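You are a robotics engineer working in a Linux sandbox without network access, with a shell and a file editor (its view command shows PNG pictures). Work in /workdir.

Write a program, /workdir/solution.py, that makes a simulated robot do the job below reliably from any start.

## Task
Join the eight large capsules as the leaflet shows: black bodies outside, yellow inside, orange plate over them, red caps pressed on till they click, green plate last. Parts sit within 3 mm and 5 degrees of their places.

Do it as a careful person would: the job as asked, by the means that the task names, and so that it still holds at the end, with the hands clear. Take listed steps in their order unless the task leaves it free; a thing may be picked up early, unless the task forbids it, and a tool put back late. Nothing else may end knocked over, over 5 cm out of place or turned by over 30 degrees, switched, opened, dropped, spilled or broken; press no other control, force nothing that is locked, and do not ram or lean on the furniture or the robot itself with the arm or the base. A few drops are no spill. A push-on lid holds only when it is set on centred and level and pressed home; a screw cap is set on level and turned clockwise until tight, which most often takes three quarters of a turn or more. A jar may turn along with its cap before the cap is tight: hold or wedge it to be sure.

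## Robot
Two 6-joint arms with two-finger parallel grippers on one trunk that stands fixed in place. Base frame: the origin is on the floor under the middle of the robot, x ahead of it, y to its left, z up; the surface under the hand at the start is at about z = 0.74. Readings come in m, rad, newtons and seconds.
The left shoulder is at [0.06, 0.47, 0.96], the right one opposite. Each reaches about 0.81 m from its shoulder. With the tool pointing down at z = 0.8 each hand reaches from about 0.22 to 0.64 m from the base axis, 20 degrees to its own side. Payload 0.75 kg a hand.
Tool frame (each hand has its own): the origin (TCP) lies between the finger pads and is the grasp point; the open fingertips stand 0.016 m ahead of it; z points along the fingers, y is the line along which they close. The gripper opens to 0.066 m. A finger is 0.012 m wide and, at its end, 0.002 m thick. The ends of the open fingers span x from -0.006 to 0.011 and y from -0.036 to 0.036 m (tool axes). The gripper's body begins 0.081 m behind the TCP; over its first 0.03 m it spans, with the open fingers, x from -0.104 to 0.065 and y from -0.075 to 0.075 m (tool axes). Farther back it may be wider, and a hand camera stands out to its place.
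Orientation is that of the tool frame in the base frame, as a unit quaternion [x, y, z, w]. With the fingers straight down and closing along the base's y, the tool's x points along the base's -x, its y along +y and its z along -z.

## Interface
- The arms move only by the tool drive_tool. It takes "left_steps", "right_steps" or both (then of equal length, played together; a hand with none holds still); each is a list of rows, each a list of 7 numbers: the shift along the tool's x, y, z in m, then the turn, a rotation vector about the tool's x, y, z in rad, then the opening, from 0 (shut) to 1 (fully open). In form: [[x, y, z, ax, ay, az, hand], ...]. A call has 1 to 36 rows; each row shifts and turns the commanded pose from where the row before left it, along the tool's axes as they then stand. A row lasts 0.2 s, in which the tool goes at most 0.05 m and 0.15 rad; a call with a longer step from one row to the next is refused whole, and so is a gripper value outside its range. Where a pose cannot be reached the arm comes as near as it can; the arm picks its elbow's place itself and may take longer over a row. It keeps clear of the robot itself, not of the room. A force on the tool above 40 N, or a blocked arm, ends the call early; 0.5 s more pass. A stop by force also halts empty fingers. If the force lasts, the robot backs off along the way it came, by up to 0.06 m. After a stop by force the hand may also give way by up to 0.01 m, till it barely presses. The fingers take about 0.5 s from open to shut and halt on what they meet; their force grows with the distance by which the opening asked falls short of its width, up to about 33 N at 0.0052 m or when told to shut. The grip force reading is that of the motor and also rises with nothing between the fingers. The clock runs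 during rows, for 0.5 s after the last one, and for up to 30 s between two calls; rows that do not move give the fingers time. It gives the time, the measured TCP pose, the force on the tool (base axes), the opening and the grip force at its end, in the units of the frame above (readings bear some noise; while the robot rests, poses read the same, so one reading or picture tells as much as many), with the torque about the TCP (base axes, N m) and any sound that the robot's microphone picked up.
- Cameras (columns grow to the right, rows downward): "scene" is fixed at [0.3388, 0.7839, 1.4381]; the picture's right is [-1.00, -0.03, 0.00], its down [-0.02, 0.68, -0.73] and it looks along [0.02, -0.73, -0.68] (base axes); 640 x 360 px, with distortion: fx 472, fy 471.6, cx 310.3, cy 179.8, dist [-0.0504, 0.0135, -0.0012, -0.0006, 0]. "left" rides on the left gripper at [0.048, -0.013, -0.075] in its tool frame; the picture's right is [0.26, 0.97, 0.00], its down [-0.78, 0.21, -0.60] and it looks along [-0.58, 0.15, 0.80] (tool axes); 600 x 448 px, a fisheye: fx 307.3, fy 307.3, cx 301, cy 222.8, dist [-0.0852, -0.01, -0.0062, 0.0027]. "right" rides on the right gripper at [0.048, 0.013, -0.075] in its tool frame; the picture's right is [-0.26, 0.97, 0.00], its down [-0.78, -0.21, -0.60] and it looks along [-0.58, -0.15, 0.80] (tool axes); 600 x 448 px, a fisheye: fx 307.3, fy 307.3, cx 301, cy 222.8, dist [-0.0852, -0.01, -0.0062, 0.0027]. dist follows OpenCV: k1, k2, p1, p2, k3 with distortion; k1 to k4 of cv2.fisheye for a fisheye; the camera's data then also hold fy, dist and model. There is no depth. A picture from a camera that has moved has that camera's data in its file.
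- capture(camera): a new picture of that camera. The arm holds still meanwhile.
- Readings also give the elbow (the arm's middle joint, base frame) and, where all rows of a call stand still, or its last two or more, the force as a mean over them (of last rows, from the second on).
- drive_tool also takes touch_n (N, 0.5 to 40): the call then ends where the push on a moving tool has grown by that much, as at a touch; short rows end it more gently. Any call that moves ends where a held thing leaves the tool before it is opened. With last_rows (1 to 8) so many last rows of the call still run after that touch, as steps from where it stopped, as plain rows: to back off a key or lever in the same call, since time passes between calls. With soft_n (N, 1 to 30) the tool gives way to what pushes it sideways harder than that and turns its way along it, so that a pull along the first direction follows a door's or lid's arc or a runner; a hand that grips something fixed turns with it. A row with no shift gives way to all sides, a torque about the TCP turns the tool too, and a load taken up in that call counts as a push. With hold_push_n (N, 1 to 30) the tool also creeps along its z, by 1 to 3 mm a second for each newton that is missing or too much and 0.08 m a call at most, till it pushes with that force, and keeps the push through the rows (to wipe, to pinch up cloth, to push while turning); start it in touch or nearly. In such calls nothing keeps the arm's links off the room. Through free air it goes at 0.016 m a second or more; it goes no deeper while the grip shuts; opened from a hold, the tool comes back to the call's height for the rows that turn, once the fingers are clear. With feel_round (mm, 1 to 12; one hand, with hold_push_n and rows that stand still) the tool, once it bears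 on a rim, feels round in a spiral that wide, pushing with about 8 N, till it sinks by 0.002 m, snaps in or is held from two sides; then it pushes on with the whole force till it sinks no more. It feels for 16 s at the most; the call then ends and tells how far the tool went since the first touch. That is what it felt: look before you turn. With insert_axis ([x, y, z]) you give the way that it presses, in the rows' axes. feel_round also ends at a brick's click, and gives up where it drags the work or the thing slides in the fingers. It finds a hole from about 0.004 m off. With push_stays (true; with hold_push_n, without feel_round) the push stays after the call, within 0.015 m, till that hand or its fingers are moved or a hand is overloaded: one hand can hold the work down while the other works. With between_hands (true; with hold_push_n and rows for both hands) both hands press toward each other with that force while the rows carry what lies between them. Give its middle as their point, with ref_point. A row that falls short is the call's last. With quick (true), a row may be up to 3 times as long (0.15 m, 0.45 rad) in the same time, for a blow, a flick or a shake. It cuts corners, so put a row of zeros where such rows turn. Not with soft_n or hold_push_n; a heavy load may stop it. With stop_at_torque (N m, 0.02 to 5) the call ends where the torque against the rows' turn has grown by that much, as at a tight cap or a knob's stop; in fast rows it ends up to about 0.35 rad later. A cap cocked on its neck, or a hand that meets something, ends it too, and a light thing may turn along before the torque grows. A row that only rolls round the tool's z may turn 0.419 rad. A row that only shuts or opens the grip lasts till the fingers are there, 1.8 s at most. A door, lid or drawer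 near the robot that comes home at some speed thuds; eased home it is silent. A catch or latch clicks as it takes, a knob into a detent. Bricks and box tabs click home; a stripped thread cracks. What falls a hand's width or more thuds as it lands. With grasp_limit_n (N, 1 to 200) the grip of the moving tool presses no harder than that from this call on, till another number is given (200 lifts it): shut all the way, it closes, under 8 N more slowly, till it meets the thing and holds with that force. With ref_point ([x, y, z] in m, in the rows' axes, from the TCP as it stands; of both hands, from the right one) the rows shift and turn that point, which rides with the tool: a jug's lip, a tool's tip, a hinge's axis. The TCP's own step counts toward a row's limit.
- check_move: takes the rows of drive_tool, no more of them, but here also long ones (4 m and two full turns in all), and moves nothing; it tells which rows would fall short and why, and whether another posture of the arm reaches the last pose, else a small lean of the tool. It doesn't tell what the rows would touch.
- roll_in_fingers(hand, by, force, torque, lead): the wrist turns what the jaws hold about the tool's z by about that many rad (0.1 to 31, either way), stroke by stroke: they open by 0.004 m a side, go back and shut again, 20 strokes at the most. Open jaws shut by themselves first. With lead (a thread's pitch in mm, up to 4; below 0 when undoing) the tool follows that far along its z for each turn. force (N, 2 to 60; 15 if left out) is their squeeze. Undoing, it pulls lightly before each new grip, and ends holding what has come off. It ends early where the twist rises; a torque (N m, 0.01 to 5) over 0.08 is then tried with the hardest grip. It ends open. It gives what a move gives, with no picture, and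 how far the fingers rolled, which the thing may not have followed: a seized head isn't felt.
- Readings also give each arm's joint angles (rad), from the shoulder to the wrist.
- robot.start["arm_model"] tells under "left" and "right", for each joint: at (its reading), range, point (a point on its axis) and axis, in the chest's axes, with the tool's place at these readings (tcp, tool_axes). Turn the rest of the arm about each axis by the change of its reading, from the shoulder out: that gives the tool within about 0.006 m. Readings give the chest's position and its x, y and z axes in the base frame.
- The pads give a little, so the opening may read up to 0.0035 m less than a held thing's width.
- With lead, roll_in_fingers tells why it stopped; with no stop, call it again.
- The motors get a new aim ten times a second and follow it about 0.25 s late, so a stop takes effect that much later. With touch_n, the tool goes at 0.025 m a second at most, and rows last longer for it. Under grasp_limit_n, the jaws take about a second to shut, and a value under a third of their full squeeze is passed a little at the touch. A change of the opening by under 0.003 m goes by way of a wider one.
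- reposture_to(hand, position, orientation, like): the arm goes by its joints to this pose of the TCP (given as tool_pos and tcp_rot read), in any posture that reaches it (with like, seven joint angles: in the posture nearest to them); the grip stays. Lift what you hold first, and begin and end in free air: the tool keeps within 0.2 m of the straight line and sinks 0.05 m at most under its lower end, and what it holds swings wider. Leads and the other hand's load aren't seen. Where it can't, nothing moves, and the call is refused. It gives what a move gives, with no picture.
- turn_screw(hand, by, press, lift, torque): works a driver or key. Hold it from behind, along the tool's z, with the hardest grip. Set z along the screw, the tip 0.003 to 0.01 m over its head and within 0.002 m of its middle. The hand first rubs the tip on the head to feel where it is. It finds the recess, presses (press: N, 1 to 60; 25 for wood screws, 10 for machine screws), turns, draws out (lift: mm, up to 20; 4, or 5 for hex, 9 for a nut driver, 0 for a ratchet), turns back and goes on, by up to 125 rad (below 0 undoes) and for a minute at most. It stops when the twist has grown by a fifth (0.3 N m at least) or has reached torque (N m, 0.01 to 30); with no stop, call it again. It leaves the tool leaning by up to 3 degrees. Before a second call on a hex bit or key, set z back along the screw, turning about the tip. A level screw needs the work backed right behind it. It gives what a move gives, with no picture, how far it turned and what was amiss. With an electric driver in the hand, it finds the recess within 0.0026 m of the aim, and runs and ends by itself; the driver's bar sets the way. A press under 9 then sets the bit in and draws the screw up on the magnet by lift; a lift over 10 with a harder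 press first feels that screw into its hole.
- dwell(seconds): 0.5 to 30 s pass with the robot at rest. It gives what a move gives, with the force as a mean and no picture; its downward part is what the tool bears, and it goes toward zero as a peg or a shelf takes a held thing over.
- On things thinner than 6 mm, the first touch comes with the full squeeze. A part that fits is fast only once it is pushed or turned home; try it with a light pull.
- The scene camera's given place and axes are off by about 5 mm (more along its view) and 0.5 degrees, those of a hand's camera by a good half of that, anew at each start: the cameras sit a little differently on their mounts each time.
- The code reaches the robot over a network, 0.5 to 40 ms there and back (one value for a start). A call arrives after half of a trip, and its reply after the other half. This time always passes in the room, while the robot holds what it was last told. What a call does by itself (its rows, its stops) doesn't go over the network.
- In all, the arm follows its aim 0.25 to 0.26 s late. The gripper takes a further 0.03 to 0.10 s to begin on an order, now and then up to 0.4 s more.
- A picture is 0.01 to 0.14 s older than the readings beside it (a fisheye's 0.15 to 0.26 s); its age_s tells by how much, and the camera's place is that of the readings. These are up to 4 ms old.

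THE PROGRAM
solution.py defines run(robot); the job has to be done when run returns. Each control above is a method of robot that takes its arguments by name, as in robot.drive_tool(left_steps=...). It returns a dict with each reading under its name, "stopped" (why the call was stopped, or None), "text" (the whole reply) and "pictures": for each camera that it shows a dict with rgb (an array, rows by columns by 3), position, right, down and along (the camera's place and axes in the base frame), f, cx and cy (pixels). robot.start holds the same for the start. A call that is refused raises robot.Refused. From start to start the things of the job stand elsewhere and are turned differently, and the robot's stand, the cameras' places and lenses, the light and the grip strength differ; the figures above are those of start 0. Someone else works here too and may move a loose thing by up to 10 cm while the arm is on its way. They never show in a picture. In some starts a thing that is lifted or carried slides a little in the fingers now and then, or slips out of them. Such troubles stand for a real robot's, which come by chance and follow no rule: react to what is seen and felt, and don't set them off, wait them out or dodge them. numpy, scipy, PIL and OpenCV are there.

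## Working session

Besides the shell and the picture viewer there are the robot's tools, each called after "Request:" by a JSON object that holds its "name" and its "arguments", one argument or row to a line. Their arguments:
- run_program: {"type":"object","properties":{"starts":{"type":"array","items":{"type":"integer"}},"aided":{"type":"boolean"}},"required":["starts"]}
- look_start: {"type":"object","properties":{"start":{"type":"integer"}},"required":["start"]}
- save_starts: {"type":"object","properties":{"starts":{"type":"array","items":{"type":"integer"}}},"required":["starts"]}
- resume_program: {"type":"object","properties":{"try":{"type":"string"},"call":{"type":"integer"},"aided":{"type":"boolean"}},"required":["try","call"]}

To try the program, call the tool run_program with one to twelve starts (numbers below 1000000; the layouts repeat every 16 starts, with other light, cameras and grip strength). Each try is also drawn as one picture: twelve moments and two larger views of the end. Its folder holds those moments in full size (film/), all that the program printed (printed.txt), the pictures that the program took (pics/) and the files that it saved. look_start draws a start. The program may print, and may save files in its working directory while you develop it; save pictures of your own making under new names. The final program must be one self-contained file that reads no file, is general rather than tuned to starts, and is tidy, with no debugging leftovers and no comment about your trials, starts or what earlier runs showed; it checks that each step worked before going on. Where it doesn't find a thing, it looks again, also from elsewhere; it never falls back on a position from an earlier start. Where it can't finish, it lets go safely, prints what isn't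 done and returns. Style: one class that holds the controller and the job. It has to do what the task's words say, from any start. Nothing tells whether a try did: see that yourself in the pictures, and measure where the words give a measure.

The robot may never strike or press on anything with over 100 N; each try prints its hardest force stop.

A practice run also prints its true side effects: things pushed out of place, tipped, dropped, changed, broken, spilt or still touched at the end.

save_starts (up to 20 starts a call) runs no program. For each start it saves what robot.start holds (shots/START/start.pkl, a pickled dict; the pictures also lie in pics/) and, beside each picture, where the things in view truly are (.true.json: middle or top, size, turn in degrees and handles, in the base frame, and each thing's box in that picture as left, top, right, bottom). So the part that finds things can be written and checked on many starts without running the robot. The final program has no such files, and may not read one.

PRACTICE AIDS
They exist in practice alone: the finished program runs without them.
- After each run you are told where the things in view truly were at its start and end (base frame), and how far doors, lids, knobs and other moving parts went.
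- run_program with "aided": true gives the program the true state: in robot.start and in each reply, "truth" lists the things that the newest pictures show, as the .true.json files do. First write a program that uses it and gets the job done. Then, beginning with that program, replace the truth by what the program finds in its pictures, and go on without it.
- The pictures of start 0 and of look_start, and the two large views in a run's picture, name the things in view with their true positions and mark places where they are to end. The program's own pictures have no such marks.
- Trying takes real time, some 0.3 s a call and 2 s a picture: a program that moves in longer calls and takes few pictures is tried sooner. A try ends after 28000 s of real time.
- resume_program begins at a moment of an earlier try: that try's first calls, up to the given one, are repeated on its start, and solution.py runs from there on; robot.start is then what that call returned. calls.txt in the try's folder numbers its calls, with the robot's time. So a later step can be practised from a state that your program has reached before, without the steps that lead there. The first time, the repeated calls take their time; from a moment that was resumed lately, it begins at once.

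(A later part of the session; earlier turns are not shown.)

```bash
cd /workdir; cat src/i_find.py; cat dev/wrap.py
```

```text
    # ------------------------------------------------------------------------------------------ finding things

    def add_thing(self, kind, frame, doubt, lead=0.0):
        self.things.append(SimpleNamespace(kind=kind, shape=SHAPES[kind], pose=frame, doubt=doubt, lead=lead, tries=0,
                                           seated=False, clicked=False, brought_out=0, judged_at=np.zeros(3)))

    def forget(self, thing):
        self.things = [other for other in self.things if other is not thing]
        self.last_place = thing.pose[:3, 3]

    def loose(self, kind):
        return [thing for thing in self.things if thing.kind == kind and not thing.seated]

    def steps_left(self):
        return [k for k in range(len(STEPS)) if k not in self.seated]

    def needed(self, kind):
        return sum(STEPS[k][0] == kind for k in self.steps_left())

    def missing(self, kind):
        return self.needed(kind) - len(self.loose(kind))

    def observe(self, picture):
        """Brings what is known of the loose things up to date with a picture."""
        floor = self.floor.copy()
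        for kind in filter(self.needed, PLATES):
            self.note_plate(picture, kind)
        for plate in (thing for thing in self.things if thing.kind in PLATES):
            top = np.zeros_like(floor)
            raise_area(top, apply(plate.pose, plate.shape.hull), 1)
            floor[top > 0] = (plate.seated or plate.doubt < 1) * (plate.pose[2, 3] + plate.shape.half)
        for kind in filter(self.needed, PARTS):
            misleading = [thing for thing in self.things if (thing.kind == kind if thing.seated else thing.kind in PLATES and kind != "red")]
            self.note_parts(without(picture, misleading), kind, floor)

    def note_plate(self, picture, kind):
        """Gathers a plate's colour on a grid over the table; its rough pose comes from that unless it is known better."""
        points, evidence = TABLE_GRID.reshape(-1, 3), self.evidence[kind].reshape(-1)
        seen = in_sight(picture, points, self.ground)
        if kind == "green" and self.needed("orange"):
            seen &= (np.abs(points[:, :2]) > STEEL_HALF).any(1)
        evidence[seen] += 0.6 * (lookup(picture.maps[kind], pixels_of(picture, points[seen])) - 0.3 - evidence[seen])
        fullness, rough = best_box(self.evidence[kind])
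        if fullness < 0.1:
            return
        if not self.loose(kind):
            self.add_thing(kind, rough, 2.0)
        plate = self.loose(kind)[0]
        if plate.doubt > 1 or np.linalg.norm((plate.pose - rough)[:2, 3]) > 0.025:
            plate.pose, plate.doubt = rough, 2.0

    def note_parts(self, picture, kind, floor):
        def apart(thing):
            return np.linalg.norm((thing.pose - seen.pose)[:2, 3])

        missed = self.loose(kind)
        for seen in list(sightings(picture, kind, floor, self.ground)):
            known = min((thing for thing in self.things if thing.kind == kind), key=apart, default=None)
            if known and apart(known) < 0.022 and any(known is thing for thing in missed):
                missed = [thing for thing in missed if thing is not known]
                if seen.doubt < 1.3 * known.doubt or apart(known) > 0.016:
                    known.pose, known.doubt, known.lead = seen.pose, seen.doubt, seen.lead
            elif seen.sure and (not known or apart(known) > 0.014):
                self.add_thing(kind, seen.pose, seen.doubt, seen.lead)
        for thing in missed:
            points = apply(thing.pose, thing.shape.hull * 0.8)
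            sight = picture.camera[:3, 3] - thing.pose[:3, 3]
            if (np.linalg.norm(sight) < 0.35 and unit(sight)[2] > 0.8 and in_sight(picture, points, self.ground).all()
                    and lookup(picture.maps[kind], pixels_of(picture, points)).mean() < 0.1):
                self.forget(thing)

    def view(self, arm, target, distance, variety=0.0, gap=FULL_GAP):
        """Takes an empty hand's camera over a place, and notes what it sees."""
        self.use(arm)
        self.travel(arm, self.vantage(arm, target, distance, variety), gap)
        if arm.measured < 3:
            self.measure_mount(arm, self.take_picture(arm.side))
        picture = self.look(arm)
        self.observe(picture)
        return picture

    def nearest_arm(self, place):
        def span(arm):
            return np.linalg.norm((place - apply(self.base, arm.shoulder))[:2])
        return min(self.arms, key=lambda arm: 0 if arm.side == self.working and span(arm) < 0.66 else span(arm))

    def overview(self, arm, y):
        """A picture from high above the table, for which the fixture's place need not be known."""
        self.use(arm)
        self.travel(arm, self.vantage(arm, np.array([0.48, y, BOARD]), 0.36), FULL_GAP)
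        return self.hand_picture(arm)

    def begin(self):
        """Finds the fixture, with the fixed camera or else with those of the hands, and then the loose things."""
        for arm in self.arms:
            self.park(arm)
        picture = self.take_picture("scene")
        seen = self.place_fixture(picture, 0.008)
        if not seen and not any(self.place_fixture(self.overview(arm, y), 0.04) for arm in self.arms for y in (0, 0.1, -0.1)):
            raise RuntimeError("the fixture is not in sight")
        self.ground = self.surroundings()
        if seen:
            add_colour_maps(picture, board_colour(picture))
            self.observe(picture)
        for arm, place in self.lookouts():
            self.view(arm, place, 0.27, gap=FULL_GAP / (1 + (arm.measured == 1)))

    def lookouts(self):
        """Places all over the table, each with the arm that looks at it."""
        return [(arm, np.array([x, y * np.sign(arm.shoulder[1]), BOARD]))
                for arm in sorted(self.arms, key=lambda arm: (arm.side != self.working, arm.side == "left")) for x, y in LOOKOUTS]

    def search_for(self, kind):
        """Looks where a thing was last, then over the table and at the plates, till one more thing of a kind is known."""
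        count, last = len(self.loose(kind)), np.r_[self.last_place[:2], BOARD]
        for arm, place in [(self.nearest_arm(last), last)] + self.lookouts():
            if len(self.loose(kind)) <= count:
                self.attempt(self.view, arm, place + np.r_[self.random.normal(0, 0.02, 2), 0], self.random.uniform(0.2, 0.28), 0.5)
        for plate in [plate for other in PLATES if kind in PARTS for plate in self.loose(other)]:
            if len(self.loose(kind)) <= count:
                self.attempt(self.inspect, plate)
        self.unfound[kind] = self.missing(kind)

    def fit_plate(self, picture, plate, spreads):
        """Fits a plate's pose to its edges in a picture; True if enough of them show."""
        others = [thing for thing in self.things if thing is not plate and not thing.seated]
        found = search(without(picture, others), inverse(picture.camera) @ plate.pose, rim_outline(plate.shape.edges), np.diag(spreads))
        if found.score > 20 and found.share > 0.2:
            plate.pose = plate.pose @ twist(found.step)
            return True
        return False

    def inspect(self, thing):
        """Looks at a thing closely from above to learn just how it rests."""
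        arm = self.nearest_arm(thing.pose[:3, 3])
        for variety, nearness in ((0, 1.0), (0.5, 1.12), (0.5, 0.95), (1, 1.2)):
            if thing.kind in PARTS:
                thing.doubt = 9.0
                self.view(arm, thing.pose[:3, 3], nearness * 0.15, variety)
                if thing.doubt < 1 and thing.lead > 0.04:
                    return
                if not any(other is thing for other in self.things):
                    break
                continue
            picture = self.view(arm, thing.pose[:3, 3], nearness * 0.22, variety)
            if self.fit_plate(picture, thing, [0.008, 0.01, 0.012, 0.12, 0.12, 0.08]):
                self.fit_plate(picture, thing, [0.002, 0.002, 0.006, 0.05, 0.05, 0.02])
                thing.doubt = 0.5
                self.observe(picture)
                return
            thing.doubt = 9.0
        self.forget(thing)
        raise RuntimeError(f"the {thing.kind} part is not where it was seen")

    def confirm(self, arm, thing):
        """Checks from near by that a thing is still at its place, and corrects that place."""
        picture = self.look(arm)
        if thing.kind in PLATES:
            there = self.fit_plate(picture, thing, [0.002, 0.002, 0.002, 0.015, 0.015, 0.015])
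        else:
            eye, points = picture.camera[:3, 3], apply(thing.pose, thing.shape.hull * 0.7)
            sight = eye - thing.pose[:3, 3]
            nearer = [other for other in self.things if np.linalg.norm(eye - other.pose[:3, 3]) < np.linalg.norm(sight)]
            shown = in_view(without(picture, nearer), points)
            score, frame = matched(picture, thing.kind, thing.pose, pixels_for(picture, thing.pose[:3, 3], 0.006))
            there = score > 0.4 or shown.mean() < 0.4 or lookup(picture.maps[thing.kind], pixels_of(picture, points[shown])).mean() > 0.6
            if score > 0.4 and unit(sight)[2] > 0.75:
                thing.pose = frame
        if not there:
            thing.doubt = 9.0
            self.observe(picture)
            raise RuntimeError(f"the {thing.kind} part has moved")

"""Development wrapper: logging, truth comparison, checkpoints."""
import sys; sys.path.insert(0,'/workdir/dev')
from sol import *
import sol, pickle, json, os, re, time, glob, io, traceback
np.set_printoptions(suppress=True,linewidth=200,precision=1)
OS={0:(.47,.01),3:(.47,.01),6:(.47,.01),1:(.52,.11),2:(.52,-.04),4:(.52,-.04),9:(.52,-.04),5:(.57,.11),7:(.47,-.09),11:(.47,-.09),8:(.52,.06),10:(.52,.06),12:(.52,.06),13:(.52,-.09),14:(.57,.01),15:(.52,.01)}
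KIND={'large charcoal capsule body':'black','large turmeric capsule body':'yellow','large red cap':'red','large middle plate':'orange','large capping plate':'green'}
LOG=open('dev.log','w',buffering=1) if re.search(r'start\d+',os.getcwd()) else sys.stdout
class Spy:
    def __init__(s,robot,n=0): s.robot=robot; s.start=robot.start; s.n=n; s.truth=None; s.raw=None; s.t=robot.start.get('time',0); s.pic=0; s.last=robot.start
    def __getattr__(s,name):
        if name=='Refused': return s.robot.Refused
        def f(**k):
            r=getattr(s.robot,name)(**k); s.n+=1; s.t=r.get('time',s.t); s.last=r
            if name=='capture': s.raw=r['pictures'][k['camera']]; s.truth=r.get('truth'); s.pic+=1
            extra=[l for l in r['text'].split('\n') if not re.match(r'(time|left|right|chest|truth)',l)] if name!='capture' else []
            extra=[l for l in extra if l!='heard: snap' and not l.startswith('stops so far')]
            extra+=[l for l in r['text'].split('\n') if 'out of reach' in l]
            if extra: print('   #%d'%s.n,extra,file=LOG)
            return r
        return f
class P(pickle.Pickler):
    def persistent_id(s,o):
        for k,v in SHAPES.items():
            if o is v: return k
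class U(pickle.Unpickler):
    def persistent_load(s,k): return SHAPES[k]
def mm(v): return '('+','.join('%.1f'%x for x in np.asarray(v)*1e3)+')'
class Dev(CapsuleJob):
    stop_after=99
    def __init__(s,robot):
        s.start_no=int(re.search(r'start(\d+)',os.getcwd()).group(1)); s.resumed=False
        if robot.start['time']>0.5:
            for f in sorted(glob.glob(f'/workdir/runs/*_start{s.start_no}/state_*.pkl'),reverse=True):
                if abs(float(f.split('_t')[-1][:-4])-robot.start['time'])<0.06: break
            else: raise Exception('no state for time %s'%robot.start['time'])
            s.__dict__.update(U(open(f,'rb')).load()); s.robot=Spy(robot,int(f.split('state_')[-1].split('_')[0])); s.reply=robot.start; s.resumed=True
            for t in s.things:
                for k,v in dict(clicked=t.seated,brought_out=0,judged_at=np.zeros(3)).items(): t.__dict__.setdefault(k,v)
        else: super().__init__(Spy(robot))
        s.O=np.r_[OS[s.start_no%16],0]; os.makedirs('looks',exist_ok=True)
    def say(s,*a): print('%4d %5.0f'%(s.robot.n,s.robot.t),*a,file=LOG)
    def checkpoint(s):
        P(open('state_%d_t%.2f.pkl'%(s.robot.n,s.robot.t),'wb')).dump({k:v for k,v in s.__dict__.items() if k not in ('robot','reply')})
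    def true(s,thing,frame=None):
        frame=thing.pose if frame is None else frame
        c=[t for t in s.robot.truth or [] if KIND.get(t['name'])==thing.kind]
        if not c: return ''
        t=min(c,key=lambda t:np.linalg.norm(t['centre']-s.O-frame[:3,3]))
        return 'true-est%s tilt %d/%d'%(mm(t['centre']-s.O-frame[:3,3]),t['tilt'],np.degrees(tilt_of(frame)))
    def begin(s):
        if s.resumed: return
        super().begin(); s.say('base err',mm(inverse(s.base)[:3,3]-s.O),'things',' '.join('%s%s'%(t.kind[0],tuple((t.pose[:2,3]*1e3).round().astype(int).tolist())) for t in s.things))
    def look(s,arm):
        p=super().look(arm); s.last_look=None
        P(open('looks/%d.pkl'%s.robot.n,'wb')).dump(dict(raw={**s.robot.raw,'rgb':cv2.imencode('.png',s.robot.raw['rgb'])[1]},camera=p.camera,tool=s.tool(arm),side=arm.side,truth=s.robot.truth,gap=s.reply[arm.side+'_finger_gap'],O=s.O,white=np.median(arm.whites or [(5.35,.1,.03)],0),things=s.things,held=arm.held,in_hand=getattr(arm,'in_hand',None),caller=sys._getframe(1).f_code.co_name))
        f=s.fits.get('look')
        if f is not None and s.robot.n>40 and (f.score<15 or np.linalg.norm(f.step[:3])>0.003): s.say('   look sc %d sh %.2f step'%(f.score,f.share),mm(f.step[:3]))
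        return p
    @property
    def fits(s): return FITS
    def do_step(s,i):
        s.checkpoint()
        if i>=s.stop_after: raise KeyboardInterrupt
        s.say('STEP',i,STEPS[i][0]); super().do_step(i)
        if i in s.seated: s.say('  seated',s.true(s.seated[i],pose(STEPS[i][1])))
    def fetch(s,p): s.say('  FETCH'); super().fetch(p)
    def inspect(s,thing):
        super().inspect(thing); t=thing; s.say('  inspect',mm(t.pose[:3,3]),'lead %.2f'%t.lead,s.true(t))
    def route(s,*a,**k):
        m=super().route(*a,**k)
        if m is None: s.say('  no route'); return m
        tool=m.start@inverse(m.grip)
        s.say('  route',m.arm.side,'cost %.1f'%m.cost,'final' if m.final else 'via '+mm(m.places[0][:3,3]),'pitch %d'%np.degrees(np.arcsin(-tool[2,0]))); return m
    def confirm(s,arm,thing):
        before=thing.pose[:3,3].copy()
        try: super().confirm(arm,thing)
        finally: s.say('  confirm',s.score(thing),'moved',mm(thing.pose[:3,3]-before),s.true(thing))
    def score(s,thing):
        f=FITS.get('fit_plate'); return ('sc %d sh %.2f'%(f.score,f.share) if f else '') if thing.kind in PLATES else 'sc %.2f'%FITS.get('matched',0)
    def measure_hold(s,arm):
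        before=arm.in_hand.copy(); super().measure_hold(arm); th=s.carried(arm)[0]; f=FITS.get('fit_plate' if th.kind in PLATES else 'fit_held')
        d=difference(before,arm.in_hand)
        s.say('  hold gap %.1f sc %d sh %.2f'%(s.reply[arm.side+'_finger_gap']*1e3,f.score,f.share),'chg',mm(d[:3]),np.degrees(d[3:]),s.true(th))
    def settle(s,arm,tool,points,within,axis=UP):
        n=s.robot.n; super().settle(arm,tool,points,within,axis); s.say('  settle n',s.robot.n-n,mm((apply(s.tool(arm),points)-apply(tool,points)).mean(0)))
    def press_down(s,plate):
        s.say('  PRESS',mm(plate.pose[:3,3]),'tilt %.1f'%np.degrees(tilt_of(plate.pose))); s.trace=[]; super().press_down(plate); s.say('   pressed',plate.clicked,*s.trace)
    def lower(s,arm,place,depth,is_home):
        s.trace=[]; c=s.clicks; left=super().lower(arm,place,depth,is_home); s.say('  lower left %.1f'%(left*1e3),'click'*(s.clicks-c),' '.join(dict.fromkeys(s.trace))); return left
    def bear_down(s,arm,force,shift):
        super().bear_down(arm,force,shift); s.trace.append('P%d%s'%(force,np.round(s.reply[arm.side+'_wrist_force']).astype(int).tolist()))
    def straighten(s,body,seat):
        s.say('  STRAIGHTEN',mm(body.pose[:3,3]-seat)); super().straighten(body,seat)
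    def is_seated(s,p,thing,seat):
        ok=super().is_seated(p,thing,seat)
        if not ok or thing.kind in PLATES: s.say('  is_seated',ok,s.score(thing),s.true(thing,pose(seat)))
        return ok
    def attempt(s,action,*a):
        def act(*a):
            try: action(*a)
            except Exception as e: s.say('SETBACK',getattr(action,'__name__',''),e); raise
        return super().attempt(act,*a)
    def check_grip(s,arm):
        super().check_grip(arm)
        if sys._getframe(1).f_code.co_name=='to_go':
            f=sys._getframe(2).f_locals; s.trace.append('%s%.0f'%(mm((s.tool(arm)@arm.in_hand-f['place'])[:3,3]),s.reply[arm.side+'_wrist_force'][2]))
    def search_for(s,kind):
        s.say('SEARCH',kind); super().search_for(kind); s.say('  found',[mm(t.pose[:3,3]) for t in s.loose(kind)])
    def gets_hemmed_in(s,thing):
        h=super().gets_hemmed_in(thing)
        if h: s.say('EARLY',thing.kind,mm(thing.pose[:3,3]))
        return h
FITS={}
def tap(name):
    inner=getattr(sol,name)
    def f(*a,**k):
        r=inner(*a,**k); FITS['matched' if name=='matched' else sys._getframe(1).f_code.co_name]=r[0] if name=='matched' else r; return r
    setattr(sol,name,f)
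for name in ('fit','search','matched'): tap(name)
sol.SPARE_ATTEMPTS=9
sol.print=lambda *a: print(*a) if a[0][:4] in ("done","not ") else None
def run(robot,stop_after=99):
    job=Dev(robot); job.stop_after=stop_after
    try: job.run()
    except KeyboardInterrupt: print('halted')
    except Exception: traceback.print_exc(file=LOG); raise
```

```bash
cd /workdir; for d in runs/033_start*; do echo "== $d"; awk '/STEP 17/{f=1} f' $d/dev.log | grep -v "look sc\|settle\|confirm" | cut -c1-330 | head -14; done
```

```text
== runs/033_start33
 779  1243 STEP 17 green
 784  1258   inspect (61.2,-324.5,754.6) lead 0.00 true-est(-3.2,0.5,1.4) tilt 18/11
 784  1258   route right cost 2.8 via (-125.0,0.0,770.5) pitch -24
 800  1285   hold gap 58.0 sc 33 sh 0.29 chg (0.5,-0.3,-0.2) [0.2 0.6 0. ] true-est(-0.6,1.0,-1.8) tilt 18/12
 803  1295   hold gap 58.0 sc 36 sh 0.32 chg (0.4,-0.0,0.3) [ 0.1 -0.1  0. ] true-est(0.1,-0.2,-1.9) tilt 5/1
 805  1297   hold gap 58.0 sc 36 sh 0.32 chg (0.0,0.0,0.0) [ 0.1 -0.   0. ] true-est(0.1,-0.9,-1.8) tilt 5/0
 807  1300   lower left 4.0  (2.5,1.2,3.9)0 (1.4,0.8,4.0)2
 813  1317   inspect (-122.3,0.1,770.8) lead 0.00 true-est(0.3,-0.1,-0.8) tilt 0/1
 813  1317   route left cost 0.1 final pitch -24
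 825  1332   hold gap 57.2 sc 46 sh 0.34 chg (0.5,-0.0,-0.1) [0.  0.2 0.1] true-est(-0.7,0.5,0.1) tilt 0/1
 828  1343   hold gap 56.9 sc 49 sh 0.36 chg (-1.1,0.1,3.7) [ 0.2  0.  -0.1] true-est(-0.5,0.6,-1.0) tilt 1/0
 830  1344   hold gap 56.9 sc 51 sh 0.37 chg (-0.0,0.0,0.0) [0.1 0.  0. ] true-est(-0.4,1.0,-0.4) tilt 1/0
 845  1363   lower left 13.9  (0.9,-1.0,35.7)-2 (-0.1,-0.3,31.1)0 (-0.8,0.2,27.8)1 (-0.5,0.2,26.1)2 (0.4,-1.0,21.7)3 (0.4,-1.1,16.0)3 (0.5,-1.0,14.7)3 (0.7,-1.2,14.3)10 P2[5, -4, 3] (0.4,-0.8,14.3)3 P4[1, -2, 9] (0.5,-0.1,14.1)9 P7[8, -6, 11] (0.1,0.3,13.9)11
 850  1370   lower left 1.8  (0.1,0.2,15.9)-2 (0.1,-1.0,14.1)1 (0.4,-0.8,9.6)2 (0.7,-1.0,6.1)2 (0.5,-1.0,1.8)4
== runs/033_start34
 663  1146 STEP 17 green
 665  1149   is_seated False sc 0.00 true-est(-0.0,1.0,0.5) tilt 0/0
 670  1160   inspect (90.1,-212.7,770.8) lead 0.00 true-est(-0.1,-0.3,-0.8) tilt 0/0
 670  1160   route right cost 0.2 final pitch -29
 682  1176   hold gap 57.2 sc 51 sh 0.41 chg (-0.2,-0.1,-0.2) [0.1 0.  0.1] true-est(-0.1,0.2,-0.5) tilt 0/0
 684  1179   hold gap 57.2 sc 46 sh 0.37 chg (-0.1,-0.1,0.1) [0. 0. 0.] true-est(-1.4,-0.2,0.6) tilt 1/0
 686  1180   hold gap 57.2 sc 48 sh 0.38 chg (0.0,0.1,-0.1) [ 0. -0.  0.] true-est(-0.7,0.2,-0.1) tilt 0/0
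 706  1207   lower left 11.8  (2.0,-0.7,35.9)-2 (2.4,-0.9,34.9)1 (3.5,-0.5,32.8)3 (3.2,-0.6,29.6)2 (2.0,0.4,26.1)2 (1.7,0.6,21.0)4 (1.0,0.3,14.0)3 (1.8,0.8,14.1)4 (2.0,0.7,13.2)8 P2[11, 7, 0] (1.0,0.6,12.7)-0 P4[1, 3, 7] (1.3,0.2,12.2)7 P7[4, 4, 10] (1.0,-0.5,11.8)10
 712  1214   lower left 13.5  (0.9,-0.5,14.1)-2 (0.8,0.0,14.6)1 (1.3,0.6,13.7)7 P2[12, 8, -1] (1.1,-0.6,13.7)-1 P4[1, 2, 8] (0.9,-0.7,13.7)8 P7[7, 7, 8] (0.8,-1.0,13.5)8
 719  1223   lower left 12.8  (0.9,0.3,20.5)1 (0.8,0.4,18.3)2 (0.8,0.4,15.9)1 (1.2,0.1,13.2)8 P2[6, 4, 2] (0.8,-0.4,13.0)2 P4[6, 5, 6] (0.4,-0.8,12.9)6 P7[13, 11, 7] (0.6,-1.0,12.8)7
 723  1228   is_seated False sc 33 sh 0.23 true-est(0.0,0.0,11.5) tilt 7/0
 725  1230   is_seated False sc 60 sh 0.43 true-est(0.0,0.0,11.5) tilt 7/0
 727  1233   is_seated False sc 62 sh 0.47 true-est(0.0,0.0,11.5) tilt 7/0
 730  1243   is_seated False sc 53 sh 0.38 true-est(0.0,0.0,11.5) tilt 7/0
== runs/033_start35
== runs/033_start37
 686  1172 STEP 17 green
 688  1174   is_seated False sc 0.00 true-est(1.0,-37.0,0.5) tilt 0/0
 694  1195   inspect (89.8,-212.8,770.1) lead 0.00 true-est(0.2,-0.2,-0.1) tilt 0/0
 694  1195   route right cost 7.9 via (-125.0,0.0,770.5) pitch -30
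 709  1221   hold gap 33.7 sc 55 sh 0.42 chg (-0.8,-1.7,-0.4) [ 0.3 -0.2 -0.4] true-est(0.4,0.4,-0.3) tilt 0/0
 711  1224   hold gap 33.7 sc 58 sh 0.45 chg (-0.1,-0.0,-0.2) [ 0.  -0.2 -0.1] true-est(0.9,0.1,0.5) tilt 1/0
 713  1226   hold gap 33.7 sc 66 sh 0.52 chg (0.0,0.0,-0.1) [-0.1 -0.1 -0. ] true-est(0.7,0.4,0.4) tilt 1/0
 715  1229   lower left -0.2  (2.3,0.6,7.1)-0 (1.3,-0.7,2.9)1 (0.1,-0.2,-0.2)3
 721  1247   inspect (-124.3,-0.5,771.8) lead 0.00 true-est(0.3,0.5,-1.8) tilt 0/1
 721  1247   route left cost 0.3 final pitch -31
 731  1263   hold gap 57.5 sc 38 sh 0.29 chg (-0.3,0.3,0.5) [-0.2 -0.9  0.4] true-est(0.3,0.2,0.3) tilt 0/0
 733  1267   hold gap 57.5 sc 49 sh 0.38 chg (0.4,-0.1,-0.3) [ 0.2  0.5 -0.1] true-est(0.9,0.4,-0.5) tilt 1/0
 735  1268   hold gap 57.5 sc 44 sh 0.34 chg (-0.0,-0.1,-0.2) [0.1 0.1 0. ] true-est(0.3,0.1,-0.5) tilt 0/0
 754  1293   lower left 13.4  (2.5,-1.0,35.4)-0 (2.4,-0.7,31.3)2 (0.8,-0.4,26.6)2 (-0.9,-0.7,23.3)2 (0.0,0.4,17.1)2 (-0.6,-0.3,15.4)2 (0.5,-0.7,14.6)5 (0.7,-1.2,13.8)10 P2[8, -5, -1] (0.4,0.3,14.0)-1 P4[3, -2, 10] (0.0,0.4,13.5)10 P7[-1, -1, 11] (-0.1,0.7,13.4)11
== runs/033_start39
 762  1207 STEP 17 green
 764  1210   is_seated False sc 0.26 true-est(1.0,0.0,0.5) tilt 0/0
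 769  1226   inspect (78.8,-376.8,743.5) lead 0.00 true-est(-0.8,0.8,2.5) tilt 0/0
 769  1226   route right cost 7.8 via (-125.0,0.0,770.5) pitch -24
 781  1242   hold gap 34.0 sc 34 sh 0.36 chg (-0.1,1.4,0.0) [ 0.3 -0.1 -0.2] true-est(0.7,-1.1,2.1) tilt 0/1
 783  1247   hold gap 34.0 sc 41 sh 0.42 chg (-0.2,-0.2,0.5) [0.  0.1 0. ] true-est(-0.3,-0.1,-0.5) tilt 2/1
 785  1249   hold gap 34.0 sc 43 sh 0.45 chg (0.0,0.0,-0.1) [-0.   0.1 -0. ] true-est(-0.0,-0.0,-1.2) tilt 1/1
 789  1254   lower left 0.6  (1.6,1.6,6.0)-2 (2.7,-0.3,3.4)1 (2.6,-0.3,0.6)5
 794  1261   inspect (-122.1,-0.1,772.3) lead 0.00 true-est(0.1,-0.9,-2.3) tilt 0/0
 794  1261   route right cost 0.1 final pitch -25
 808  1280   hold gap 56.7 sc 40 sh 0.32 chg (0.7,-0.0,-0.0) [-0.2 -0.2  0.1] true-est(0.1,-0.1,-1.8) tilt 0/0
 811  1290   hold gap 56.7 sc 38 sh 0.30 chg (-0.0,-0.0,0.0) [-0.1 -0.  -0.1] true-est(-1.0,0.0,0.6) tilt 1/0
 813  1292   hold gap 56.7 sc 40 sh 0.32 chg (-0.0,-0.0,-0.1) [-0.2  0.1 -0.1] true-est(-1.0,-0.5,-0.1) tilt 2/1
 825  1306   lower left 11.7  (1.5,0.6,35.1)-1 (0.8,0.7,32.2)2 (-0.2,0.1,27.5)2 (0.6,-0.0,24.1)2 (1.3,1.3,19.3)1 (0.5,1.3,15.5)2 (1.2,0.8,13.8)7 (1.5,1.6,13.2)11 P2[8, 7, -2] (1.2,0.2,13.2)-2 P4[5, 3, 6] (1.0,0.4,12.2)6 P7[6, 6, 10] (1.2,0.4,11.7)10
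== runs/033_start40
 686  1080 STEP 17 green
 688  1082   is_seated False sc 0.16 true-est(-28.0,0.0,0.5) tilt 0/0
 695  1110   inspect (89.8,-212.7,769.9) lead 0.00 true-est(0.2,-0.3,0.1) tilt 0/0
 695  1110   route right cost 1.2 final pitch -44
 713  1132   hold gap 57.5 sc 53 sh 0.40 chg (0.1,0.0,-0.1) [-0.2  0.1 -0. ] true-est(1.0,0.1,-0.6) tilt 1/0
 715  1136   hold gap 57.5 sc 47 sh 0.35 chg (-0.7,-0.0,-0.2) [0.  0.4 0.1] true-est(-0.5,0.8,0.2) tilt 0/0
 717  1137   hold gap 57.5 sc 49 sh 0.37 chg (0.6,0.1,0.1) [-0.  -0.3 -0.1] true-est(-0.6,0.6,-0.5) tilt 0/0
 732  1157   lower left 12.6  (1.3,0.4,37.2)-1 (1.4,0.7,36.1)2 (1.9,0.8,34.4)2 (1.3,0.3,28.8)2 (1.4,0.7,25.2)2 (0.9,0.7,19.7)2 (0.8,0.6,16.7)2 (1.2,0.7,15.1)4 (1.4,0.9,14.9)9 P2[11, 10, -2] (0.9,-0.6,14.6)-2 P4[10, 9, 5] (0.6,-0.6,13.8)5 P7[12, 12, 8] (0.2,-1.1,12.6)8
 740  1168   lower left 13.3  (-0.1,-1.0,13.6)-4 (0.2,0.0,15.2)4 (1.3,0.3,14.7)8 P2[9, 7, -2] (0.5,-1.0,13.7)-2 P4[0, 1, 7] (0.4,-1.1,12.6)7 P7[6, 7, 6] (-0.1,-1.4,10.6)6 (-0.2,0.1,13.4)4 (0.5,0.6,13.3)8
 749  1179   lower left 8.8  (0.0,0.0,19.2)-1 (0.2,0.3,18.5)2 (0.7,0.2,14.2)5 (0.8,0.6,12.4)8 P2[8, 6, 3] (0.5,-0.1,10.3)3 (0.7,0.1,11.1)3 (1.2,0.7,10.3)8 P4[7, 6, 7] (1.1,0.2,9.8)7 P7[11, 11, 8] (0.2,-0.4,8.8)8
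 753  1183   is_seated False sc 63 sh 0.38 true-est(1.0,0.0,8.5) tilt 5/0
 756  1195   is_seated False sc 54 sh 0.39 true-est(1.0,0.0,8.5) tilt 5/0
 758  1198   is_seated False sc 48 sh 0.34 true-est(1.0,0.0,8.5) tilt 5/0
 761  1206   is_seated False sc 60 sh 0.43 true-est(1.0,0.0,8.5) tilt 5/0
== runs/033_start41
 720  1203 STEP 17 green
 722  1206   is_seated False sc 0.25 true-est(-1.0,0.0,0.5) tilt 0/0
 726  1215   inspect (90.4,-214.0,770.9) lead 0.00 true-est(-1.4,1.0,-0.9) tilt 0/0
 726  1215   route right cost 0.2 final pitch -30
 742  1242   hold gap 57.0 sc 55 sh 0.42 chg (-0.8,-0.0,0.8) [-0.   0.1  0.1] true-est(1.0,0.3,-2.0) tilt 0/0
 744  1246   hold gap 57.0 sc 50 sh 0.38 chg (-0.1,-0.1,0.1) [-0.  0. -0.] true-est(0.0,-0.5,-0.5) tilt 0/0
 746  1247   hold gap 57.0 sc 50 sh 0.39 chg (0.0,0.0,-0.1) [-0.1 -0.  -0. ] true-est(-0.5,-0.3,-0.7) tilt 0/0
 757  1260   lower left 1.5  (1.5,0.6,36.7)-1 (0.6,-0.2,32.4)1 (-0.1,-1.1,28.3)1 (0.5,-0.4,27.0)2 (1.1,0.8,21.2)3 (1.1,0.8,16.3)1 (0.9,0.5,13.9)1 (0.7,0.4,7.4)2 (1.1,0.7,7.2)1 (1.0,0.7,1.5)5
 761  1264   is_seated True sc 51 sh 0.34 true-est(0.0,1.0,-0.5) tilt 0/0
 761  1264   seated true-est(0.0,1.0,-0.5) tilt 0/0
== runs/033_start42
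 786  1185 STEP 17 green
 788  1188   is_seated False sc 0.34 true-est(1.0,0.0,0.5) tilt 0/0
 788  1188   is_seated False sc 0.09 true-est(29.0,0.0,0.5) tilt 0/0
 793  1207   inspect (89.8,-213.3,769.6) lead 0.00 true-est(0.2,0.3,0.4) tilt 0/0
 793  1207   route right cost 1.3 final pitch -44
 804  1221   hold gap 57.3 sc 50 sh 0.39 chg (0.2,-0.1,-0.1) [-0.  0. -0.] true-est(-0.2,0.3,-0.1) tilt 1/0
 806  1224   hold gap 57.3 sc 46 sh 0.36 chg (0.0,0.0,0.1) [-0.1  0.1  0. ] true-est(-1.3,0.8,-0.5) tilt 0/0
 808  1225   hold gap 57.3 sc 43 sh 0.34 chg (-0.6,-0.1,-0.3) [0.  0.3 0.1] true-est(-0.6,1.3,-0.1) tilt 0/0
 825  1247   lower left 9.0  (1.3,0.9,36.5)-1 (1.2,1.3,34.9)2 (-0.1,0.1,28.7)2 (0.5,0.5,27.6)2 (1.6,-0.4,25.6)2 (1.4,-0.3,19.4)2 (1.8,-0.5,15.1)3 (1.8,-0.4,14.4)5 (2.0,-0.2,14.1)10 P2[13, 9, -2] (0.7,-1.4,14.5)-2 P4[9, 6, 6] (0.9,-1.3,12.4)6 (1.1,-0.7,12.3)3 (1.3,-0.8,12.0)6 P7[10, 10, 7] (1.3,-1.8,8.9)7 (1.5,-1.4,9.4)6 (1.8,-1.
 831  1254   lower left 8.0  (0.9,-1.8,10.8)-1 (1.5,-1.3,10.1)-2 (1.6,-1.3,9.3)7 P2[-9, -8, 7] (1.7,-1.4,8.8)7 P4[-6, -4, 10] (1.6,-1.4,8.4)10 P7[9, 8, 9] (1.1,-1.6,8.0)9
 839  1265   lower left 8.2  (1.2,-1.4,10.8)1 (1.7,-1.5,12.2)6 (1.9,-1.3,12.0)7 P2[2, 1, 2] (1.2,-1.3,9.2)2 (1.0,-1.1,9.4)3 (1.3,-1.0,9.2)5 P4[0, 0, 7] (1.4,-1.2,8.7)7 P7[-2, 1, 9] (1.1,-1.6,8.2)9
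 843  1268   is_seated False sc 38 sh 0.26 true-est(0.0,0.0,12.5) tilt 6/0
 846  1281   is_seated False sc 60 sh 0.42 true-est(0.0,0.0,12.5) tilt 6/0
 848  1284   is_seated False sc 63 sh 0.44 true-est(0.0,0.0,12.5) tilt 6/0
== runs/033_start43
 799  1330 STEP 17 green
 801  1333   is_seated False sc 0.00 true-est(1.0,1.0,0.5) tilt 0/0
 805  1343   inspect (105.8,-299.9,758.6) lead 0.00 true-est(0.2,-0.1,-0.6) tilt 0/0
 805  1343   route right cost 0.7 final pitch -20
   #817 ['stopped in row 10 (right hand): the held thing left the tool; the commanded pose is now the measured one']
 817  1365 SETBACK do_step the right arm was stopped: stopped in row 10 (right hand): the held thing left the tool; the commanded pose is now the measured one
 817  1365 SETBACK check_grip the green part is not in the right hand
 819  1368 STEP 17 green
 819  1368 SEARCH green
 821  1370   found ['(104.0,-304.0,765.0)']
 823  1374   is_seated False sc 0.37 true-est(0.0,1.0,0.5) tilt 0/0
 827  1384   inspect (105.4,-304.6,758.3) lead 0.00 true-est(-0.4,0.6,-0.3) tilt 0/0
 827  1384   route right cost 0.3 final pitch -20
 839  1404   hold gap 56.7 sc 46 sh 0.36 chg (-0.3,-0.0,-0.5) [ 0.1  0.5 -0.4] true-est(1.5,0.6,-0.2) tilt 0/0
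== runs/033_start44
 752  1228 STEP 17 green
 754  1230   is_seated False sc 0.00 true-est(29.0,0.0,0.5) tilt 0/0
 759  1244   inspect (102.0,-37.2,758.1) lead 0.00 true-est(0.0,0.2,-0.1) tilt 0/0
 759  1244   route left cost 8.7 via (-125.0,0.0,770.5) pitch -29
 770  1265   hold gap 33.7 sc 60 sh 0.43 chg (0.4,1.6,-0.8) [-0.3  0.  -0.2] true-est(-0.8,0.1,-0.5) tilt 1/1
 772  1270   hold gap 33.7 sc 63 sh 0.45 chg (-0.0,0.1,0.0) [ 0.1  0.2 -0. ] true-est(0.1,0.7,-0.5) tilt 1/0
 774  1272   hold gap 33.7 sc 66 sh 0.47 chg (0.0,-0.0,-0.0) [0.  0.1 0. ] true-est(-0.4,0.2,-1.0) tilt 2/1
 778  1277   lower left 1.8  (1.3,-2.7,6.2)-1 (-0.1,0.9,1.8)2
 783  1284   inspect (-125.2,2.5,770.9) lead 0.00 true-est(0.2,0.5,-0.9) tilt 0/1
 783  1284   route left cost 0.2 final pitch -29
 796  1311   hold gap 56.7 sc 40 sh 0.31 chg (-0.3,0.1,-0.2) [-0.1  0.  -0.1] true-est(0.3,0.9,-0.5) tilt 0/0
 798  1315   hold gap 56.7 sc 49 sh 0.38 chg (-0.1,0.0,0.0) [-0.2 -0.  -0.1] true-est(-0.3,0.5,0.2) tilt 1/0
 800  1316   hold gap 56.7 sc 48 sh 0.38 chg (-0.0,0.0,0.0) [-0.1 -0.  -0. ] true-est(0.1,0.0,-0.5) tilt 1/0
 809  1328   lower left 27.0  (1.8,-0.6,35.0)-2 (1.0,-0.0,34.3)1 (-0.6,1.2,28.7)1 (-0.7,1.2,28.0)1 (-0.6,1.0,27.0)3
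== runs/033_start45
 832  1395 STEP 17 green
 834  1398   is_seated False sc 0.40 true-est(-1.0,0.0,0.5) tilt 0/0
 838  1410   inspect (58.1,-346.5,756.2) lead 0.00 true-est(-0.1,0.5,-0.2) tilt 5/4
 838  1410   route right cost 0.1 final pitch -29
 854  1430   hold gap 56.9 sc 48 sh 0.35 chg (0.1,-0.1,-0.3) [-0.4  0.1  0.3] true-est(-0.2,-0.1,-0.8) tilt 5/4
 856  1434   hold gap 56.9 sc 46 sh 0.34 chg (0.0,0.1,-0.1) [-0.1  0.1 -0. ] true-est(-1.9,-0.6,-0.9) tilt 1/0
 858  1436   hold gap 56.9 sc 47 sh 0.34 chg (-0.1,-0.1,0.0) [-0.2 -0.  -0.1] true-est(-1.9,-0.0,0.4) tilt 1/0
 872  1454   lower left 13.8  (1.8,0.6,36.6)-1 (2.4,0.6,34.8)2 (0.0,-0.6,27.7)1 (0.7,-0.5,26.2)1 (0.5,0.0,21.4)2 (0.5,0.5,16.8)2 (1.8,0.9,14.5)4 (1.9,1.2,14.2)10 P2[10, 7, 0] (1.0,0.3,14.2)0 P4[-1, 0, 6] (0.6,0.1,13.9)6 P7[4, 4, 10] (0.9,0.1,13.8)10
 879  1463   lower left 12.5  (1.3,-0.0,15.9)-1 (0.6,0.0,14.4)2 (1.6,1.0,13.5)6 (2.0,1.1,13.2)10 P2[10, 6, -1] (1.3,-0.1,13.2)-1 P4[0, 0, 8] (1.0,-0.1,12.7)8 P7[5, 4, 11] (1.0,-0.2,12.5)11
 885  1470   lower left 14.2  (1.1,0.7,17.6)-0 (0.7,0.8,15.6)2 (1.8,1.1,14.3)8 P2[9, 6, 0] (1.2,-0.1,14.0)0 P4[7, 4, 9] (0.6,0.0,14.1)9 P7[9, 7, 10] (0.6,-0.1,14.2)10
 889  1474   is_seated False sc 55 sh 0.38 true-est(0.0,0.0,13.5) tilt 6/0
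 891  1476   is_seated False sc 51 sh 0.40 true-est(0.0,0.0,13.5) tilt 6/0
 893  1481   is_seated False sc 64 sh 0.47 true-est(0.0,0.0,13.5) tilt 6/0
 895  1487   is_seated False sc 46 sh 0.41 true-est(0.0,0.0,13.5) tilt 6/0
== runs/033_start46
 832  1447 STEP 17 green
 834  1450   is_seated False sc 0.25 true-est(1.0,-37.0,0.5) tilt 0/0
 834  1450   is_seated False sc 0.26 true-est(1.0,-35.0,0.5) tilt 0/0
 840  1469   inspect (-58.4,-408.4,746.8) lead 0.00 true-est(-0.6,0.4,-0.8) tilt 0/0
 840  1469   route right cost 2.9 via (-125.0,0.0,770.5) pitch -24
 854  1487   hold gap 57.0 sc 50 sh 0.39 chg (-0.2,-0.0,-0.2) [0.1 0.1 0.1] true-est(-0.1,0.2,-1.2) tilt 0/0
 856  1492   hold gap 57.0 sc 34 sh 0.27 chg (0.3,-0.3,1.0) [-0.  -0.8 -0.4] true-est(1.0,0.1,1.1) tilt 1/1
 858  1494   hold gap 57.0 sc 31 sh 0.24 chg (0.0,-0.0,0.1) [-0.1  0.  -0.1] true-est(0.4,0.4,0.8) tilt 1/0
 861  1499   lower left 1.6  (2.7,0.8,5.4)-2 (-0.4,-0.3,1.6)1
 866  1505   inspect (-124.7,-0.3,770.2) lead 0.00 true-est(-0.3,0.3,-0.2) tilt 0/0
 866  1505   route left cost 1.7 final pitch -39
 877  1527   hold gap 57.6 sc 42 sh 0.34 chg (0.6,0.1,-0.1) [-0.   0.2 -0.1] true-est(-0.2,-0.6,-0.2) tilt 0/0
 879  1531   hold gap 57.6 sc 43 sh 0.35 chg (-0.0,0.1,0.3) [-0.1  0.1 -0.1] true-est(-0.2,-0.6,0.1) tilt 0/0
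 881  1533   hold gap 57.6 sc 43 sh 0.35 chg (0.1,0.0,0.1) [ 0.  -0.1  0.1] true-est(-1.0,-0.1,-0.2) tilt 0/0
```

```bash
cd /workdir; cat src/b_vision.py | sed -n 95,210p; grep -c "P2\[" runs/033*/dev.log; grep "SETBACK" runs/033*/dev.log | sed 's/.*SETBACK//' | sort | uniq -c | sort -rn
```

```text
        return SimpleNamespace(points=points[keep], pixels=pixels[keep], normals=normals[keep], kinds=kinds,
                               contrast=contrast)
    return outline


def trace(picture, edges, reach):
    """Offsets and strengths of the fitting edges along each normal."""
    steps = np.arange(-reach - 2, reach + 3)
    lines = edges.pixels[:, None] + steps[:, None] * edges.normals[:, None]
    contrast, colour = edges.contrast(lines), sample(picture.colour, lines)
    slope = np.linalg.norm(colour[:, 2:] - colour[:, :-2], axis=2)
    before, here, after = slope[:, :-2], slope[:, 1:-1], slope[:, 2:]
    offsets = steps[2:-2] + 0.5 * (before - after) / np.minimum(before - 2 * here + after, -1e-6)
    peaks = (here >= before) & (here > after) & (contrast > 0.25)
    return np.where(peaks, offsets, 0), np.where(peaks, np.minimum(contrast, 1), 0)


def fit(picture, view, outline, spread, pivot=np.zeros(3), guess=None, blurs=(3, 2, 1.2, 0.8, 0.6, 0.6), noise=2.0):
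    """Moves an object by twist(spread @ z) till its outline lies on the picture's edges; z is a unit normal a priori.

    view is the object's pose in the camera's frame. Gives the step, z, its information and how much was matched.
    """
    z = np.zeros(spread.shape[1]) if guess is None else guess.copy()
    prior = np.eye(len(z))
    information, weights = prior, np.zeros(1)
    for blur in blurs:
        motion = twist(spread @ z, pivot)
        edges = outline(picture, view @ motion)
        if len(edges.points) < 6:
            weights = np.zeros(1)
            break
        slopes = pixel_slopes(picture, view, apply(motion, edges.points), apply(motion, pivot))
        slopes = np.einsum("ni,nik->nk", edges.normals, slopes) @ spread
        offsets, strengths = trace(picture, edges, int(2.5 * blur + 2))
        change, rows = np.zeros(len(z)), np.arange(len(offsets))
        for _ in range(3):
            support = strengths / (1 + ((offsets - (slopes @ change)[:, None]) / blur) ** 2) ** 2
            best = support.argmax(1)
            weights = support[rows, best]
            weighted = slopes.T * weights / noise ** 2
            information = weighted @ slopes + prior
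            change = np.linalg.solve(information, weighted @ offsets[rows, best] - z)
        z += change
    return SimpleNamespace(step=spread @ z, z=z, information=information, score=weights.sum(), share=weights.mean())


def best_fit(picture, view, outline, spread, pivot, guesses, **options):
    """The best of the fits that begin at these guesses."""
    return max((fit(picture, view, outline, spread, pivot, guess, **options) for guess in guesses),
               key=lambda found: found.score - 0.3 * found.z @ found.z)


def lattice(*axes):
    return np.stack(np.meshgrid(*axes), -1).reshape(-1, len(axes)).astype(float)


def search(picture, view, outline, spread, pivot=np.zeros(3), tries=4000):
    """Like fit, for level rims that may lie far from where they are expected."""
    edges, random = outline(picture, view), np.random.default_rng(0)
    chosen = random.permutation(len(edges.points))[:400]
    slopes = (pixel_slopes(picture, view, edges.points[chosen], pivot) @ spread).astype(np.float32)
    if len(chosen) < 12 or np.linalg.norm(slopes, axis=(1, 2)).mean() < 3:
        return fit(picture, view, outline, spread, pivot)
    small = cv2.resize(picture.features, None, fx=0.5, fy=0.5, interpolation=cv2.INTER_AREA)
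    across, down = cv2.Sobel(small, -1, 1, 0) / 4, cv2.Sobel(small, -1, 0, 1) / 4
    bins = np.rint(np.arctan2(*edges.normals[chosen].T[::-1]) * 6 / np.pi).astype(int) % 12
    keys, which = np.unique(edges.kinds[chosen] * 12 + bins, return_inverse=True)
    maps = []
    for kind, angle in zip(keys // 12, keys % 12 * np.pi / 6):
        x, y = across @ SIGNATURES[kind], down @ SIGNATURES[kind]
        drop, skew = -x * np.cos(angle) - y * np.sin(angle), np.abs(y * np.cos(angle) - x * np.sin(angle))
        drop = np.clip((np.abs(drop) if EITHER_WAY[kind] else drop) - skew, 0, 0.7) * picture.free[::2, ::2]
        maps.append(cv2.GaussianBlur(cv2.dilate(drop.astype(np.float32), np.ones((2, 2))), (0, 0), 1))
    maps, pixels = np.array(maps), edges.pixels[chosen, :, None].astype(np.float32)

    def ranked(guesses):
        at = ((pixels + slopes @ guesses.T.astype(np.float32)) / 2 + 0.5).astype(int)
        hits = maps[which[:, None], at[:, 1].clip(0, maps.shape[1] - 1), at[:, 0].clip(0, maps.shape[2] - 1)]
        return guesses[np.argsort(0.3 * (guesses ** 2).sum(1) - hits.sum(0))]

    guesses = ranked(random.normal(size=(tries, spread.shape[1])))
    for scatter in (0.3, 0.15, 0.08):
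        near = np.repeat(guesses[:30], 40, 0)
        guesses = ranked(np.vstack([guesses[:30], near + scatter * random.normal(size=near.shape)]))
    distinct = [np.zeros(spread.shape[1])]
    for guess in guesses[:200]:
        if len(distinct) < 5 and all(np.abs(slopes @ (guess - other)).mean() > 3 for other in distinct):
            distinct.append(guess)
    return best_fit(picture, view, outline, spread, pivot, distinct)


def finger_outline(gap):
    """The straight edges of both fingertips that a hand camera sees against the table."""
    corners = np.array([[8.48, 0, 15.12], [8.48, 2.36, 15.12], [-1.21, 0, 15.14], [14.64, 15.09, -15], [-21.1, 5.49, -40]])
    corners = corners / 1e3 + [0, gap / 2, 0]
    rows = [np.r_[start + (end - start) * t, end - start, start + (end - start) * t - finger.mean(0)]
            for finger in (corners, corners * [1, -1, 1])
            for (start, end), count in ((finger[[1, 3]], 14), (finger[[0, 2]], 7), (finger[[2, 4]], 16))
            for t in np.linspace(0.12, 0.88, count)]
    points, along, outward = np.hsplit(np.array(rows), 3)

    def outline(picture, view):
        def contrast(lines):
            light = sample(picture.features, lines)[..., 0]
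            return (light[:, 4:] - light[:, :-4]) * 2 * (light[:, :-4] < 4.85)
        pixels, normals = edge_normals(picture, view, points, unit(along), unit(outward))
        return SimpleNamespace(points=points, pixels=pixels, normals=normals, contrast=contrast)
    return outline


def patches(mask, least):
    """The pixels of each connected patch of a mask."""
    count, labels, stats, _ = cv2.connectedComponentsWithStats(mask.astype(np.uint8))
    return [np.argwhere(labels == k)[:, ::-1] for k in range(1, count) if stats[k, cv2.CC_STAT_AREA] >= least]


runs/033_start33/dev.log:5
runs/033_start34/dev.log:18
runs/033_start35/dev.log:2
runs/033_start37/dev.log:9
runs/033_start39/dev.log:16
runs/033_start40/dev.log:24
runs/033_start41/dev.log:7
runs/033_start42/dev.log:20
runs/033_start43/dev.log:5
runs/033_start44/dev.log:8
runs/033_start45/dev.log:9
runs/033_start46/dev.log:3
     25  do_step the green part is not in its seat
      7  do_step the yellow part is not where it was seen
      7  do_step the red part has moved
      3  do_step the black part is not where it was seen
      2  do_step there is no way to take the red part
      2  do_step the red part is not where it was seen
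      2  do_step the red part does not go into its place
      1  set_aside the red part does not go into its place
      1  do_step the right arm was stopped: stopped in row 10 (right hand): the held thing left the tool; the commanded pose is now the measured one
      1  do_step the left arm was stopped: stopped in row 6 (left hand): the held thing left the tool; the commanded pose is now the measured one
      1  check_grip the orange part is not in the left hand
      1  check_grip the green part is not in the right hand
```

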